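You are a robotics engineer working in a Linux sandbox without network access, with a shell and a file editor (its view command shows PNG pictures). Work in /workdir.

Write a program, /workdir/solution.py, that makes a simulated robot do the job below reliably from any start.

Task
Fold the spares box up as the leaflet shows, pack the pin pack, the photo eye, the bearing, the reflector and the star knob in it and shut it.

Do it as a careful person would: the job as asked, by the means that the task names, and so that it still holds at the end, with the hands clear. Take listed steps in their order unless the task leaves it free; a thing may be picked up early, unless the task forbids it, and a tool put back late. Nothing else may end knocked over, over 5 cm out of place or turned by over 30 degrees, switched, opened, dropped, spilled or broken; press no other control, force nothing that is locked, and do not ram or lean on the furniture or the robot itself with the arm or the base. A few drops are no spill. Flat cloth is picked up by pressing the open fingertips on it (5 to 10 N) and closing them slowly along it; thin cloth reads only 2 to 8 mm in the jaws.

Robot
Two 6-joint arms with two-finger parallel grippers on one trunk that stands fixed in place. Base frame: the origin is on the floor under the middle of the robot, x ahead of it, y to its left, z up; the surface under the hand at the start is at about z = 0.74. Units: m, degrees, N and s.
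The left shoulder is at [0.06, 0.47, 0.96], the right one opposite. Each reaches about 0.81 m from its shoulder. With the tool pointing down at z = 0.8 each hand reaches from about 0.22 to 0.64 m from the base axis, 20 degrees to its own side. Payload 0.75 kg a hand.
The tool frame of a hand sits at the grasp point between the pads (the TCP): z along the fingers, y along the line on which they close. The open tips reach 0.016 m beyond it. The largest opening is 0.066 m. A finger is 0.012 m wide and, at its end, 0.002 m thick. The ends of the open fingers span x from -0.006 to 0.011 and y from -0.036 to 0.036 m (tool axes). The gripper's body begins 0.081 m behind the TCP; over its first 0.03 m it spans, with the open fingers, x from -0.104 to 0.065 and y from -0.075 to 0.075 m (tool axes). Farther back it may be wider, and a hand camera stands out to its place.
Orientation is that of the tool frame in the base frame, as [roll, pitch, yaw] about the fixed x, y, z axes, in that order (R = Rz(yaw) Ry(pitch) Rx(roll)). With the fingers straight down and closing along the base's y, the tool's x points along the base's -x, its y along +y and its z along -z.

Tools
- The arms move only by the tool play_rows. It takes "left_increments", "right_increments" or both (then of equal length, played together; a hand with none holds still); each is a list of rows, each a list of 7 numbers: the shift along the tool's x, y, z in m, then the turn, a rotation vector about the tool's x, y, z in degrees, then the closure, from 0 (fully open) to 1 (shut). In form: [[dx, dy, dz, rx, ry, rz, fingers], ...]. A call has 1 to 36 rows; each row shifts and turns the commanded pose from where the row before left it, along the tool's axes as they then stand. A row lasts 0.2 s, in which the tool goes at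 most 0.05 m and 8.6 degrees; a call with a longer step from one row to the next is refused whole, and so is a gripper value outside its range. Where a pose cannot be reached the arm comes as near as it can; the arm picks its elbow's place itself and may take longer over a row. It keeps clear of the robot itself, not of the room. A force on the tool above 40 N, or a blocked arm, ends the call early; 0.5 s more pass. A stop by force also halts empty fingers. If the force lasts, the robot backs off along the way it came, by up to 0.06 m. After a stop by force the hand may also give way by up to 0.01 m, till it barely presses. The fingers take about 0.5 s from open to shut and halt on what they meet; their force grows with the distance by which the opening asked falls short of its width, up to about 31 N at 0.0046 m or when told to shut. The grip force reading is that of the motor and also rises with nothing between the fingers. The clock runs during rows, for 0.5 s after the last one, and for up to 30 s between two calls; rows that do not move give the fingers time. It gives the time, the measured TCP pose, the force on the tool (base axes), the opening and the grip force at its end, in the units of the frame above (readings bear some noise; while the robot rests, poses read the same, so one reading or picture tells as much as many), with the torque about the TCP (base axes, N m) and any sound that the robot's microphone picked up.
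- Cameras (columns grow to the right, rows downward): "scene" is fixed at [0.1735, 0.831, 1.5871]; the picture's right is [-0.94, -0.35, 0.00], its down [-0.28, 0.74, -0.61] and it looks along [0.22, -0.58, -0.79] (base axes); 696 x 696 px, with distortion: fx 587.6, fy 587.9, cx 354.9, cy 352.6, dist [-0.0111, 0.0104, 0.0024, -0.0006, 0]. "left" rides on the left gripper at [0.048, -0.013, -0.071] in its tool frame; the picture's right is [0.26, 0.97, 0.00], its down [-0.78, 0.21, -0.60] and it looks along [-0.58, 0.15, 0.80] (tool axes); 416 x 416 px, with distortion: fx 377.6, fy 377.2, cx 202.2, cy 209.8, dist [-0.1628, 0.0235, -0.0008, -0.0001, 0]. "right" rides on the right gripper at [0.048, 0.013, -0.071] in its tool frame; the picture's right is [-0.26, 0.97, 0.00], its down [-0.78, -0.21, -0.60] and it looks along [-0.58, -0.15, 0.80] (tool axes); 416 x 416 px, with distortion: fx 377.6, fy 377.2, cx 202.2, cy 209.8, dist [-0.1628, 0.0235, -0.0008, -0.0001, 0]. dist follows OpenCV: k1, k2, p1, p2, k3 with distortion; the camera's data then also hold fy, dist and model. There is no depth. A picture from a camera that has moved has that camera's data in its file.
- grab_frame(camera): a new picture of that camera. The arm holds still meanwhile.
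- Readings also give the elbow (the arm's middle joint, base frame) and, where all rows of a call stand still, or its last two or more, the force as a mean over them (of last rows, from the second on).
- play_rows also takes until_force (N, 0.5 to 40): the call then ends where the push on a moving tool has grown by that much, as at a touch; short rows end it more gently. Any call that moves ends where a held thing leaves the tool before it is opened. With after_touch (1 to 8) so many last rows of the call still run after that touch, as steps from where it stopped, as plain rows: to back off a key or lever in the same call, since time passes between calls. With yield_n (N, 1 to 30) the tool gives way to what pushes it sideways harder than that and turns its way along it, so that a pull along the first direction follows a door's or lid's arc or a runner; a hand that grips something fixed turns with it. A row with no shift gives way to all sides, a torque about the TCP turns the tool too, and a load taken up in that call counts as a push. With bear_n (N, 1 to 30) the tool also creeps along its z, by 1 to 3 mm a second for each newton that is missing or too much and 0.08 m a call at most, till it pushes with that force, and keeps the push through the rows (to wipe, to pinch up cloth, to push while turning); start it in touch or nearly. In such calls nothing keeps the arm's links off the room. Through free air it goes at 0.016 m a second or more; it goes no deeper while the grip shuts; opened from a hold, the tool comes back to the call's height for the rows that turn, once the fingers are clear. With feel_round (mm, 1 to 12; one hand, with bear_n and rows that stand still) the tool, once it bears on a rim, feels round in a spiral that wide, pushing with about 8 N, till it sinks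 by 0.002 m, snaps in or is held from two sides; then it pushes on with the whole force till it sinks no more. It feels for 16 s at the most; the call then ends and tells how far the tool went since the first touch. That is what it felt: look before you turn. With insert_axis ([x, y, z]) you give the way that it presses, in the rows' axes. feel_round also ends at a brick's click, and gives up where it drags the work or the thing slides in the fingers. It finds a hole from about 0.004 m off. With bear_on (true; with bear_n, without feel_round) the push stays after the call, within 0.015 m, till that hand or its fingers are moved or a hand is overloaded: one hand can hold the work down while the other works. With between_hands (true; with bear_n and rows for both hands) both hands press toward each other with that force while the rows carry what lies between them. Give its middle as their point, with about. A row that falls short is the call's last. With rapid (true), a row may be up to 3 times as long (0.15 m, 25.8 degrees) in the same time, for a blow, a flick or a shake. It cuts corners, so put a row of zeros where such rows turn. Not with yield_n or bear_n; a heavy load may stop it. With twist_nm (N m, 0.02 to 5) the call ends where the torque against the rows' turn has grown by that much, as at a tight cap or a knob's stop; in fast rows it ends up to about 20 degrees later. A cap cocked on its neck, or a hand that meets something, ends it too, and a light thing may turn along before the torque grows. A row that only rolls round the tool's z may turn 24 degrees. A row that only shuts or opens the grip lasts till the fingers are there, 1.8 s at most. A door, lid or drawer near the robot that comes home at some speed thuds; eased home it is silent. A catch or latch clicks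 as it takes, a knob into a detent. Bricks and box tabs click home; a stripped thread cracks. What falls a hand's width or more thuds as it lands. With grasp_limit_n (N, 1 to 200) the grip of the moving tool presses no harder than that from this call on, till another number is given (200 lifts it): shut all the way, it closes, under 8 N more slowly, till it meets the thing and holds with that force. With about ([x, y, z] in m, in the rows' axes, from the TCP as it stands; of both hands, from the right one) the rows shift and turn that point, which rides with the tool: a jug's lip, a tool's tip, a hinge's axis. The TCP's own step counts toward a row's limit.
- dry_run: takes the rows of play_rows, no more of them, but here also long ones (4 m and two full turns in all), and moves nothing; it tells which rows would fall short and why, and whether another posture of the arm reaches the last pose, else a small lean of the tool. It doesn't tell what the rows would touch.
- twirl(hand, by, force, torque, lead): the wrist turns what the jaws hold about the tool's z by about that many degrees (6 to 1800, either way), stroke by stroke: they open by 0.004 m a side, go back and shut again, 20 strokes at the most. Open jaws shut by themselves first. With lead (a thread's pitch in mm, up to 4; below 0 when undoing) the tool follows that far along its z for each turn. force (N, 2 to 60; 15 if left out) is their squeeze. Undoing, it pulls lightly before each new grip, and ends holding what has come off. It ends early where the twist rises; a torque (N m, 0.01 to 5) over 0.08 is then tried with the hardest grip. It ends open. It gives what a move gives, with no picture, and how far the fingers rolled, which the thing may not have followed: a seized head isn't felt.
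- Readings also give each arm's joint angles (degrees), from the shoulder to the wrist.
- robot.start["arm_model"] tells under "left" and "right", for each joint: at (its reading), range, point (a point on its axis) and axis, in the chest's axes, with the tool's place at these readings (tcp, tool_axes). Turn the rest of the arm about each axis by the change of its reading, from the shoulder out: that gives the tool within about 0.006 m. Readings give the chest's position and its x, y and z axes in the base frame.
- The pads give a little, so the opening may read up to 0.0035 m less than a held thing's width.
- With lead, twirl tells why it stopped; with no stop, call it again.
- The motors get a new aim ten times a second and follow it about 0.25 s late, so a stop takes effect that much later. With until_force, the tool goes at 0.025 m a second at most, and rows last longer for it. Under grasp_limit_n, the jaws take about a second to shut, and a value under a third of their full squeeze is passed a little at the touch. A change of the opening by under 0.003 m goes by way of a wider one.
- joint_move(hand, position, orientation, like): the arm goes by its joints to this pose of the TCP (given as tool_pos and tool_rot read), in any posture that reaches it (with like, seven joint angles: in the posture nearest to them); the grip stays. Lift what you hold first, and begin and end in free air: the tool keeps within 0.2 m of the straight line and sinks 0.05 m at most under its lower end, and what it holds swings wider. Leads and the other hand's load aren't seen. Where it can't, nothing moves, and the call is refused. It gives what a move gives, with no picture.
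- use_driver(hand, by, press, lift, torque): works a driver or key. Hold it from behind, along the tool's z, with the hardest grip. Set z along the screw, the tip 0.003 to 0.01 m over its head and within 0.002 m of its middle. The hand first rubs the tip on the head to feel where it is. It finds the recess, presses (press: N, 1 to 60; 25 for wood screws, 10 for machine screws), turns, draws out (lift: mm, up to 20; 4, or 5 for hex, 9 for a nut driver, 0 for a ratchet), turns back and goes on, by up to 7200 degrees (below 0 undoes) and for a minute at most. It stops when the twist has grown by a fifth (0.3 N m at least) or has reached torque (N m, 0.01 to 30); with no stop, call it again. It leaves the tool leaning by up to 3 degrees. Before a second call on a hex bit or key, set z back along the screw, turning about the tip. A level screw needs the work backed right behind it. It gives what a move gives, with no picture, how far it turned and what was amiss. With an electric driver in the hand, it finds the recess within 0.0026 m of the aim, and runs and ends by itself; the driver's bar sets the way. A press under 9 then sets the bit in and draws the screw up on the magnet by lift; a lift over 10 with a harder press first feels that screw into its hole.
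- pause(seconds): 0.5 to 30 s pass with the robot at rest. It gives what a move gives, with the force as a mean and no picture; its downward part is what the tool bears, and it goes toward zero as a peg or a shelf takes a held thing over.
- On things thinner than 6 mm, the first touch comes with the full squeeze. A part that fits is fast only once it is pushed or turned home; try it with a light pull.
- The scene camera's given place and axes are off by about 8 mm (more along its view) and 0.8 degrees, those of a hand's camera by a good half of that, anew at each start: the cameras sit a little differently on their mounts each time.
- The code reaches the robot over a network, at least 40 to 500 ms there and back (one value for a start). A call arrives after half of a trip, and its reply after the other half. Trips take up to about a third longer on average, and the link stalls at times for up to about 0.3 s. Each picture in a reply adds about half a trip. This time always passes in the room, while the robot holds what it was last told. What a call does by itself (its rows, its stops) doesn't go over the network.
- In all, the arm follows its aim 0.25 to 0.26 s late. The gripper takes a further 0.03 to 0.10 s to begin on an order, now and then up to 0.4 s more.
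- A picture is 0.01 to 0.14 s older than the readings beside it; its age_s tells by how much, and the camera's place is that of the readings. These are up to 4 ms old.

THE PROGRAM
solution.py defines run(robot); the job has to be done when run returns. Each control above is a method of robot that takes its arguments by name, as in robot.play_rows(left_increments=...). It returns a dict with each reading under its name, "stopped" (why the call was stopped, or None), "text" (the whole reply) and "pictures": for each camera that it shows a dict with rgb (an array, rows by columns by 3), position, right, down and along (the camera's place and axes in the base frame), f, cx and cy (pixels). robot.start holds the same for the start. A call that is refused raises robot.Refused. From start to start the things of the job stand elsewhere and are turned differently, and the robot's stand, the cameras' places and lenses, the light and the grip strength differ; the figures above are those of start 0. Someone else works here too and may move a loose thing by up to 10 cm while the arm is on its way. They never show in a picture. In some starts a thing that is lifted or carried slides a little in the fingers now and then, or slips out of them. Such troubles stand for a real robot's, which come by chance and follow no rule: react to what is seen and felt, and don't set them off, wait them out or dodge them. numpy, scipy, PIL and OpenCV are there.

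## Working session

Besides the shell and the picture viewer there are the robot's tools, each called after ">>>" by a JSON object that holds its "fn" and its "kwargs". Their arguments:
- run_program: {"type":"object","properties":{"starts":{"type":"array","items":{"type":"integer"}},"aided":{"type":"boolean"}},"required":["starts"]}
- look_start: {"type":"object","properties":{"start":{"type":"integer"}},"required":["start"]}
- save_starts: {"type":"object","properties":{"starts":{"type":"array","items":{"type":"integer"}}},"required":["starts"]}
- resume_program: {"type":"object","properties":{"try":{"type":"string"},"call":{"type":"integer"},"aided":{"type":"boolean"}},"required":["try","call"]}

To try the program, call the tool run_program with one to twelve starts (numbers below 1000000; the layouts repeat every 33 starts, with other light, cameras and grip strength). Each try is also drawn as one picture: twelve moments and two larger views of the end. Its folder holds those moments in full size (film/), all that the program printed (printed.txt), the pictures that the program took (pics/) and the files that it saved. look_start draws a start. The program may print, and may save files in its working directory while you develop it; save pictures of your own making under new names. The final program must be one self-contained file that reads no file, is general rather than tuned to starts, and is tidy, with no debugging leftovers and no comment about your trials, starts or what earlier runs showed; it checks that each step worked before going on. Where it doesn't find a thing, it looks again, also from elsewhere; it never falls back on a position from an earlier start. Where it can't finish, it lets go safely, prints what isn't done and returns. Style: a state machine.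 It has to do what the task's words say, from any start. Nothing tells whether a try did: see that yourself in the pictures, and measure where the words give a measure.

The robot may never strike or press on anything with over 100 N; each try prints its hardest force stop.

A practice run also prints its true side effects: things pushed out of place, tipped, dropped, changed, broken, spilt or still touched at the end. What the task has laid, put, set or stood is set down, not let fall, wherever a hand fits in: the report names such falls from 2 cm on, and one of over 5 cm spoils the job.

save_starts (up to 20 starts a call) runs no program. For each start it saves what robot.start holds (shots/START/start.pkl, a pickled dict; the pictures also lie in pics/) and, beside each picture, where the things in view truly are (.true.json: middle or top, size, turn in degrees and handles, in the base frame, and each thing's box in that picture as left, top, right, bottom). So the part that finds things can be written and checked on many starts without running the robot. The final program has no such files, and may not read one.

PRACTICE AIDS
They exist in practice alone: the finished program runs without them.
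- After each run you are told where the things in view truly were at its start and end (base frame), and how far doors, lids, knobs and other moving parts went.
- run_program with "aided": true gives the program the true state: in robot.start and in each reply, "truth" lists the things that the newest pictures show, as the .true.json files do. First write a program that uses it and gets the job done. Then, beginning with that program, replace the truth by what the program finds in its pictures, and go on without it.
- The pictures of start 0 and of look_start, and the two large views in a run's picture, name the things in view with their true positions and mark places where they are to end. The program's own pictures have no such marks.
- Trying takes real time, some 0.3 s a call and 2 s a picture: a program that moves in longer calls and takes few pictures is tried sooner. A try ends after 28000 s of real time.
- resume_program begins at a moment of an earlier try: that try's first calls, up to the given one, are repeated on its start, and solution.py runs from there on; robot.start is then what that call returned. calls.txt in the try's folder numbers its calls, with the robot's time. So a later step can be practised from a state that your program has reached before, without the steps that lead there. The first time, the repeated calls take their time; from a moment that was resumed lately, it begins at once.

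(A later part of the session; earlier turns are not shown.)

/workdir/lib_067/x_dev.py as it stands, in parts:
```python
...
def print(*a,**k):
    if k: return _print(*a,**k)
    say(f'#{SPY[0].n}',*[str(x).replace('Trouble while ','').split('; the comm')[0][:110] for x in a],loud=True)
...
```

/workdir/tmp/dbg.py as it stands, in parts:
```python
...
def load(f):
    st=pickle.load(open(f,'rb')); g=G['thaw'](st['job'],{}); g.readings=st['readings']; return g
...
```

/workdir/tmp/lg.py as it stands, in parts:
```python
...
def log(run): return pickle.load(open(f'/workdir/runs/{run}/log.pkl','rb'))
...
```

```bash
cd /workdir && diff -r lib_067 lib | grep -v '^---' | cut -c1-200 | head -120; grep -n "FG\|FT\b\|TT\b" solution.py | head; ls runs/067_start35 | head -5; ls -d lib_*
```

```text
diff -r lib_067/h_parts.py lib/h_parts.py
23,32c23,30
< def dull_glare(picture, radius):
<     """Paints over the glare and the print within each patch of glossy yellow."""
<     red, green, blue = cv2.split(picture)
<     yellow = (green > 1.9 * blue + 20) & (red > green)
<     pale = (green > blue + 35) & (np.abs(red - green) < 0.07 * red) & (green > 200)
<     count, labels = cv2.connectedComponents(cv2.morphologyEx((yellow | pale).astype(np.uint8), cv2.MORPH_CLOSE, disc(radius)))
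<     for patch in (labels == label for label in range(1, count)):
<         if (patch & yellow).sum() > 4 * radius ** 2:
<             hull = cv2.fillConvexPoly(np.zeros(patch.shape, np.uint8), cv2.convexHull(cv2.findNonZero(patch.astype(np.uint8))), 1)
<             picture[(hull > 0) & ~yellow] = np.percentile(picture[patch & yellow], 70, 0)
> def dull_glare(picture, tint, radius):
>     """Glare pales a glossy colour but keeps its hue: each patch of that hue gets its full colour back, over glare and print."""
>     redness, yellowness = picture[..., 0] - picture[..., 1], picture[..., 1] - picture[..., 2]
>     strength = {YELLOW: np.minimum(yellowness - redness - 28, redness + 12), BLUE: -yellowness - 14,
>                 RED: np.minimum(redness - 20, redness - 4.5 * yellowness)}[tint]
>     weight, light = (cv2.morphologyEx(np.clip(image, 0, 1), cv2.MORPH_CLOSE, disc(radius))[..., None]
>                      for image in (strength / 10, picture.max(2) / max(tint)))
>     picture += weight * (light * tint - picture)
44a43
>     While it lies in the box, packed holds its place and heading in the box's axes.
50,51c49,50
<         self.p, self.yaw, self.packed = None, 0.0, False
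<         self.enough = 0.65 if tint == BLACK else 0.5
>         self.p, self.yaw, self.packed, self.fallen = None, 0.0, None, False
>         self.enough = {BLACK: 0.65, ORANGE: 0.5}.get(tint, 0.58)
87,88c86,87
<         if self.tint == YELLOW:
<             dull_glare(picture, int(5 / step))
>         if self.tint in (YELLOW, RED, BLUE):
>             dull_glare(picture, self.tint, int(5 / step))
108c107
<         """A coarse search, then a fine one."""
>         """A coarse search, then a fine one. A part with a coloured end is also tried swung round about that end."""
110,117c109,111
<         return self.match(view, p, 6, 1.0, yaw + np.arange(-10, 11, 2) if self.period else [0.0])
< 
<     def spot(self, view, reach):
<         """Looks for the part near where it was; notes its place if it is there."""
<         likeness, p, yaw = self.find(view, self.p, reach)
<         if likeness > self.enough:
<             self.p, self.yaw = p, yaw
<         return likeness > self.enough
>         guesses = [(p, yaw)] + [(p + 2 * self.layers[-1][0].mean(0) @ rot(yaw * Z).T, yaw + 180)] * (self.period == 360)
>         return max((self.match(view, p, 6, 1.0, yaw + np.arange(-10, 11, 2) if self.period else [0.0]) for p, yaw in guesses),
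>                    key=lambda found: found[0])
126c120
<         Part('bearing', circle(40), 17, 0, 40, 5, (41, -30), ORANGE,
>         Part('bearing', circle(40), 17, 0, 40, 4, (41, -30), ORANGE,
130c124
<         Part('star knob', circle(40), 24, 0, 36, 5, (-4, 37), BLACK,
>         Part('star knob', circle(40), 24, 0, 36, 3, (-4, 37), BLACK,
1726:        while tipping() < TT and roll < 2:
1736:        rolls, width, grip = np.linspace(roll, end, 6 if fresh and FT>2 and crease.name!='inner' else 9)[1:], crease.contact(inside, fold, roll)[0], FG if fresh else 11
1747:        self.move(**{hand: path}, turn=FT if fresh else 2.7, grip=grip)
2416:FG,FT,TT=16.5,1.5,0.4
2418:    global FG,FT,TT,PIN_FORCE
2419:    FG,PIN_FORCE,FT,TT=16.5,20.0,1.5,0.4
2421:        r=random.SystemRandom(); (FG,PIN_FORCE),FT,TT=r.choice([(12.5,20.0),(16.5,20.0),(21.0,25.0)]),r.choice([1.5,4.6]),r.choice([0.4,0.12])
2422:        say('   knack',FG,FT,TT)
calls.pkl
calls.txt
ck_0.pkl
ck_10.pkl
ck_104.pkl
lib_062
lib_063
lib_065
lib_066
lib_067
lib_old
```

```bash
cd /workdir && grep -n "fold_back_ears" -A32 runs/067_start44/log.txt | cut -c1-190 | head -60; echo ======; grep -n " shut" -A40 runs/067_start41/log.txt | cut -c1-190 | head -60
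```

```text
119:#359 t=701 [1112s cpu 48] fold_back_ears
120-  #363 look r+s 476/11 err[2.1 0.1] 0.2 front ear+=86(90) front ear-=84(90) 
121- #365 sweep back ear-
122-  #367 look l 135/42 err[ 1.5 -0.8] 0.4 front ear-=84(90) 
123-   MSG#368 left hand out of reach, approached as far as the arm can: row 9 (row 9: the arm would meet the robot's body; short by 0.003 m and 
124-#368 folding in the back ears: a pose was out of reach
125-#368 t=721 [1138s cpu 48] recover
126-  #375 look s 414/10 err[2.4 0.2] 0.2 front ear-=84(90) 
127:#375 t=736 [1158s cpu 49] fold_back_ears
128-  #378 look r+s 476/8 err[2.3 0.5] 0.2 front ear-=84(90) 
129- #380 sweep back ear-
130-  #382 look l 129/48 err[ 1.8 -1.1] 0.3 front ear-=84(90) 
131-   MSG#383 left hand out of reach, approached as far as the arm can: row 9 (row 9: the arm would meet the robot's body; short by 0.003 m and 
132-#383 folding in the back ears: a pose was out of reach
133-#383 t=752 [1182s cpu 50] recover
134-  #390 look s 411/13 err[ 2.8 -0.2] 0.3 front ear-=84(90) 
135:#390 t=767 [1201s cpu 51] fold_back_ears
136-  #393 look r+s 464/15 err[2.8 0. ] 0.3 front ear-=84(90) 
137- #395 sweep back ear-
138-  #397 look l 134/52 err[ 2.2 -0.4] 0.4 front ear-=84(90) 
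139-   MSG#398 left hand out of reach, approached as far as the arm can: row 9 (row 9: the arm would meet the robot's body; short by 0.004 m and 
140-#398 folding in the back ears: a pose was out of reach
141-#398 t=783 [1224s cpu 52] recover
142-  #405 look s 411/13 err[2.3 0.1] 0.3 front ear-=84(90) 
143:#405 t=798 [1244s cpu 53] fold_back_ears
144-  #408 look r+s 469/15 err[2.3 0.2] 0.3 front ear-=84(90) 
145- #410 sweep back ear-
146-  #412 look l 138/51 err[ 1.8 -0.2] 0.5 front ear-=84(90) 
147-   MSG#413 left hand out of reach, approached as far as the arm can: row 9 (row 9: the arm would meet the robot's body; short by 0.004 m and 
148-#413 folding in the back ears: a pose was out of reach
149-#413 t=814 [1267s cpu 53] recover
150-  #420 look s 411/13 err[ 2.9 -0.2] 0.4 front ear-=84(90) 
151:#420 t=829 [1284s cpu 54] fold_back_ears
152-  #423 look r+s 465/14 err[ 3.  -0.1] 0.4 front ear-=84(90) 
153- #425 sweep back ear-
154-  #427 look l 139/57 err[ 2.3 -0.3] 0.5 front ear-=84(90) 
155-   MSG#428 left hand out of reach, approached as far as the arm can: row 9 (row 9: the arm would meet the robot's body; short by 0.005 m and 
156-#428 folding in the back ears: a pose was out of reach
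157-#428 t=846 [1303s cpu 55] recover
158-  #435 look s 403/17 err[2.2 0.3] 0.4 front ear-=84(90) 
159:#435 t=861 [1320s cpu 56] fold_back_ears
160-  #438 look r+s 456/18 err[2.2 0.5] 0.4 front ear-=84(90) 
161- #440 sweep back ear-
162-  #442 look l 135/56 err[1.3 0.1] 0.5 front ear-=84(90) 
163-   MSG#443 left hand out of reach, approached as far as the arm can: row 9 (row 9: the arm would meet the robot's body; short by 0.006 m and 
164-#443 folding in the back ears: a pose was out of reach
165-#443 t=878 [1341s cpu 57] recover
166-  #450 look s 409/15 err[ 2.7 -0.3] 0.4 front ear-=84(90) 
167-#450 Not done: folding in the back ears, creasing the wings and the flap, raising the back wall, packing the parts,
168:END #450 t=892 real 1357s cpu 58s fold_back_ears {'survey': 1, 'calibrate': 2, 'make_room': 1, 'fold_sides': 18, 'clear_stand': 3, 'fold_front_ears': 5, 'lift_front': 2, 'roll_front': 3,
======
236:#642 t=1385 [2004s cpu 105] shut
237- #642 lean_lid
238-  #646 look r+s 416/119 err[ 4.1 -6.7] -1.0 top=67(81) side-=87(91) front ear-=-50(90) back ear-=10(100) 
239-  WRONG front ear- -50->90
240-  WRONG back ear- 10->100
241-   insist left [1.6 0.5 1.2] [ 5.7 -7.7 -7.2]
242- #651 tuck
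243-  #654 look r+s 173/70 err[ 3.9 -7.9] -0.8 top=67(81) back ear+=93(99) side-=87(91) back ear-=10(100) wing-=134(93) ->back=91 ->lid=50
244-  WRONG back ear- 10->100
245-  WRONG wing- 134->93
246-   insist right [-0.   0.9  1.4] [-1.7 -1.7  1.2]
247-   insist right [ 2.9 -3.   1.3] [ 0.2  3.3 -2.4]
248-  #669 look r+s 159/124 err[ 3.6 -5.6] -0.0 top=68(81) flap=37(24) front ear-=-50(90) wing-=133(92) ->back=83 ->lid=64 ->flap=37
249-  WRONG front ear- -50->90
250-  WRONG wing- 133->92
251- #669 lean_lid
252-  #672 poor fit 166/267
253:#672 shutting the lid: the box is not as it was
254-#672 t=1477 [2154s cpu 112] recover
255-  #676 poor fit 140/269
256-  #676 poor fit 217/256
257-  #676 poor fit 68/336
258-  #676 look s 217/256 err[ 10.8 -14.7] 90.0 top=67(81) 
259:#676 t=1487 [2166s cpu 115] shut
260- #676 carry from [380.2   7.7] -89 to [388.   2.]
261-  #678 poor fit 20/25
262-  #679 poor fit 81/217
263:#679 shutting the lid: the box is not as it was
264-#679 t=1498 [2181s cpu 118] recover
265-  #683 poor fit 215/256
266-  #683 poor fit 126/211
267-  #683 poor fit 165/228
268-  #683 look s 215/256 err[ 11.1 -14.8] 90.0  
269:#683 Not done: shutting the lid.
270:END #683 t=1507 real 2193s cpu 121s shut {'survey': 1, 'calibrate': 2, 'make_room': 1, 'fold_sides': 17, 'clear_stand': 4, 'fold_front_ears': 6, 'lift_front': 2, 'roll_front': 2, 'fold_b
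```

```bash
cd /workdir && cat > tmp/q3.py <<'E'
exec(open('/workdir/tmp/lg.py').read())
for e in log('067_start41')[-22:]:
    print(e['n'],e['cam'],e['tag'],{k:round(v) for k,v in e['fold'].items() if k in('back','lid','flap','wing-','wing+','back ear-','back ear+')})
E
python tmp/q3.py
```

```text
610 scene pack {'back': 40, 'lid': 2, 'flap': 38, 'back ear+': 95, 'wing+': 97, 'back ear-': 100, 'wing-': 93}
617 left pack {'back': 40, 'lid': 2, 'flap': 38, 'back ear+': 95, 'wing+': 97, 'back ear-': 100, 'wing-': 93}
620 right pack {'back': 40, 'lid': 2, 'flap': 38, 'back ear+': 95, 'wing+': 97, 'back ear-': 100, 'wing-': 93}
626 right pack {'back': 40, 'lid': 2, 'flap': 38, 'back ear+': 95, 'wing+': 97, 'back ear-': 100, 'wing-': 93}
627 scene pack {'back': 40, 'lid': 2, 'flap': 38, 'back ear+': 95, 'wing+': 97, 'back ear-': 100, 'wing-': 93}
634 right pack {'back': 40, 'lid': 2, 'flap': 38, 'back ear+': 95, 'wing+': 97, 'back ear-': 100, 'wing-': 93}
635 scene pack {'back': 40, 'lid': 2, 'flap': 38, 'back ear+': 95, 'wing+': 97, 'back ear-': 100, 'wing-': 93}
639 scene pack {'back': 40, 'lid': 2, 'flap': 38, 'back ear+': 95, 'wing+': 97, 'back ear-': 100, 'wing-': 93}
640 scene pack {'back': 40, 'lid': 2, 'flap': 38, 'back ear+': 95, 'wing+': 97, 'back ear-': 100, 'wing-': 93}
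642 left pack {'back': 40, 'lid': 2, 'flap': 38, 'back ear+': 95, 'wing+': 97, 'back ear-': 100, 'wing-': 93}
645 right shut {'back': 40, 'lid': 2, 'flap': 38, 'back ear+': 95, 'wing+': 97, 'back ear-': 100, 'wing-': 93}
646 scene shut {'back': 40, 'lid': 2, 'flap': 38, 'back ear+': 95, 'wing+': 97, 'back ear-': 100, 'wing-': 93}
653 right shut {'back': 91, 'lid': 50, 'flap': 38, 'back ear+': 99, 'wing+': 97, 'back ear-': 100, 'wing-': 93}
654 scene shut {'back': 91, 'lid': 50, 'flap': 38, 'back ear+': 99, 'wing+': 97, 'back ear-': 100, 'wing-': 93}
668 right shut {'back': 91, 'lid': 65, 'flap': 24, 'back ear+': 99, 'wing+': 97, 'back ear-': 100, 'wing-': 92}
669 scene shut {'back': 91, 'lid': 65, 'flap': 24, 'back ear+': 99, 'wing+': 97, 'back ear-': 100, 'wing-': 92}
671 right shut {'back': 91, 'lid': 54, 'flap': 26, 'back ear+': 99, 'wing+': 97, 'back ear-': 100, 'wing-': 92}
672 scene shut {'back': 91, 'lid': 54, 'flap': 26, 'back ear+': 99, 'wing+': 97, 'back ear-': 100, 'wing-': 92}
676 scene shut {'back': 91, 'lid': 54, 'flap': 26, 'back ear+': 99, 'wing+': 97, 'back ear-': 100, 'wing-': 92}
678 right shut {'back': 91, 'lid': 54, 'flap': 26, 'back ear+': 99, 'wing+': 97, 'back ear-': 100, 'wing-': 92}
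679 scene shut {'back': 91, 'lid': 54, 'flap': 26, 'back ear+': 99, 'wing+': 97, 'back ear-': 100, 'wing-': 92}
683 scene shut {'back': 91, 'lid': 54, 'flap': 26, 'back ear+': 99, 'wing+': 97, 'back ear-': 100, 'wing-': 92}
```

```bash
cd /workdir && cat > tmp/q3.py <<'E'
import pickle,glob
for f in sorted(glob.glob('/workdir/runs/06[3-7]*/calls.pkl')):
    C=pickle.load(open(f,'rb'))
    for i,c in enumerate(C):
        s=c['r'].get('stopped') or ''
        if 'left the tool' in s and any(w in c['who'] for w in('take','stow','shift','set_down')):
            print(f.split('/')[-2],c['n'],c['who'],s[:70],[(round(x['r']['left_opening']*1000,1),round(x['r']['right_opening']*1000,1),x['who'][1]) for x in C[i-1:i+3]])
E
python tmp/q3.py | cut -c1-330
```

```text
066_start49 557 ['move', 'take', 'g', 'stow'] stopped in row 3 (right hand): the held thing left the tool; the comma [(65.9, 36.7, 'take'), (65.9, 1.2, 'take'), (65.9, 12.9, 'withdraw'), (65.9, 12.9, 'withdraw')]
067_start37 148 ['move', 'take', 'g', 'shift'] stopped in row 3 (right hand): the held thing left the tool; the comma [(65.7, 36.8, 'take'), (65.7, 1.6, 'take'), (65.7, 13.4, 'withdraw'), (65.7, 13.4, 'withdraw')]
067_start46 518 ['move', 'take', 'g', 'stow'] stopped in row 3 (right hand): the held thing left the tool; the comma [(65.7, 27.4, 'take'), (65.7, 0.0, 'take'), (65.7, 0.0, 'withdraw'), (65.7, 0.0, 'withdraw')]
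067_start46 594 ['move', 'travel', 'stow', 'g'] stopped in row 7 (right hand): the held thing left the tool; the comma [(65.7, 35.3, 'take'), (65.7, 0.0, 'travel'), (65.7, 0.0, 'withdraw'), (65.7, 0.0, 'withdraw')]
067_start47 519 ['move', 'set_down', 'stow', 'g'] stopped in row 5 (left hand): the held thing left the tool; the comman [(35.5, 65.5, 'stow'), (12.1, 65.5, 'set_down'), (24.2, 65.5, 'withdraw'), (24.2, 65.5, 'withdraw')]
```

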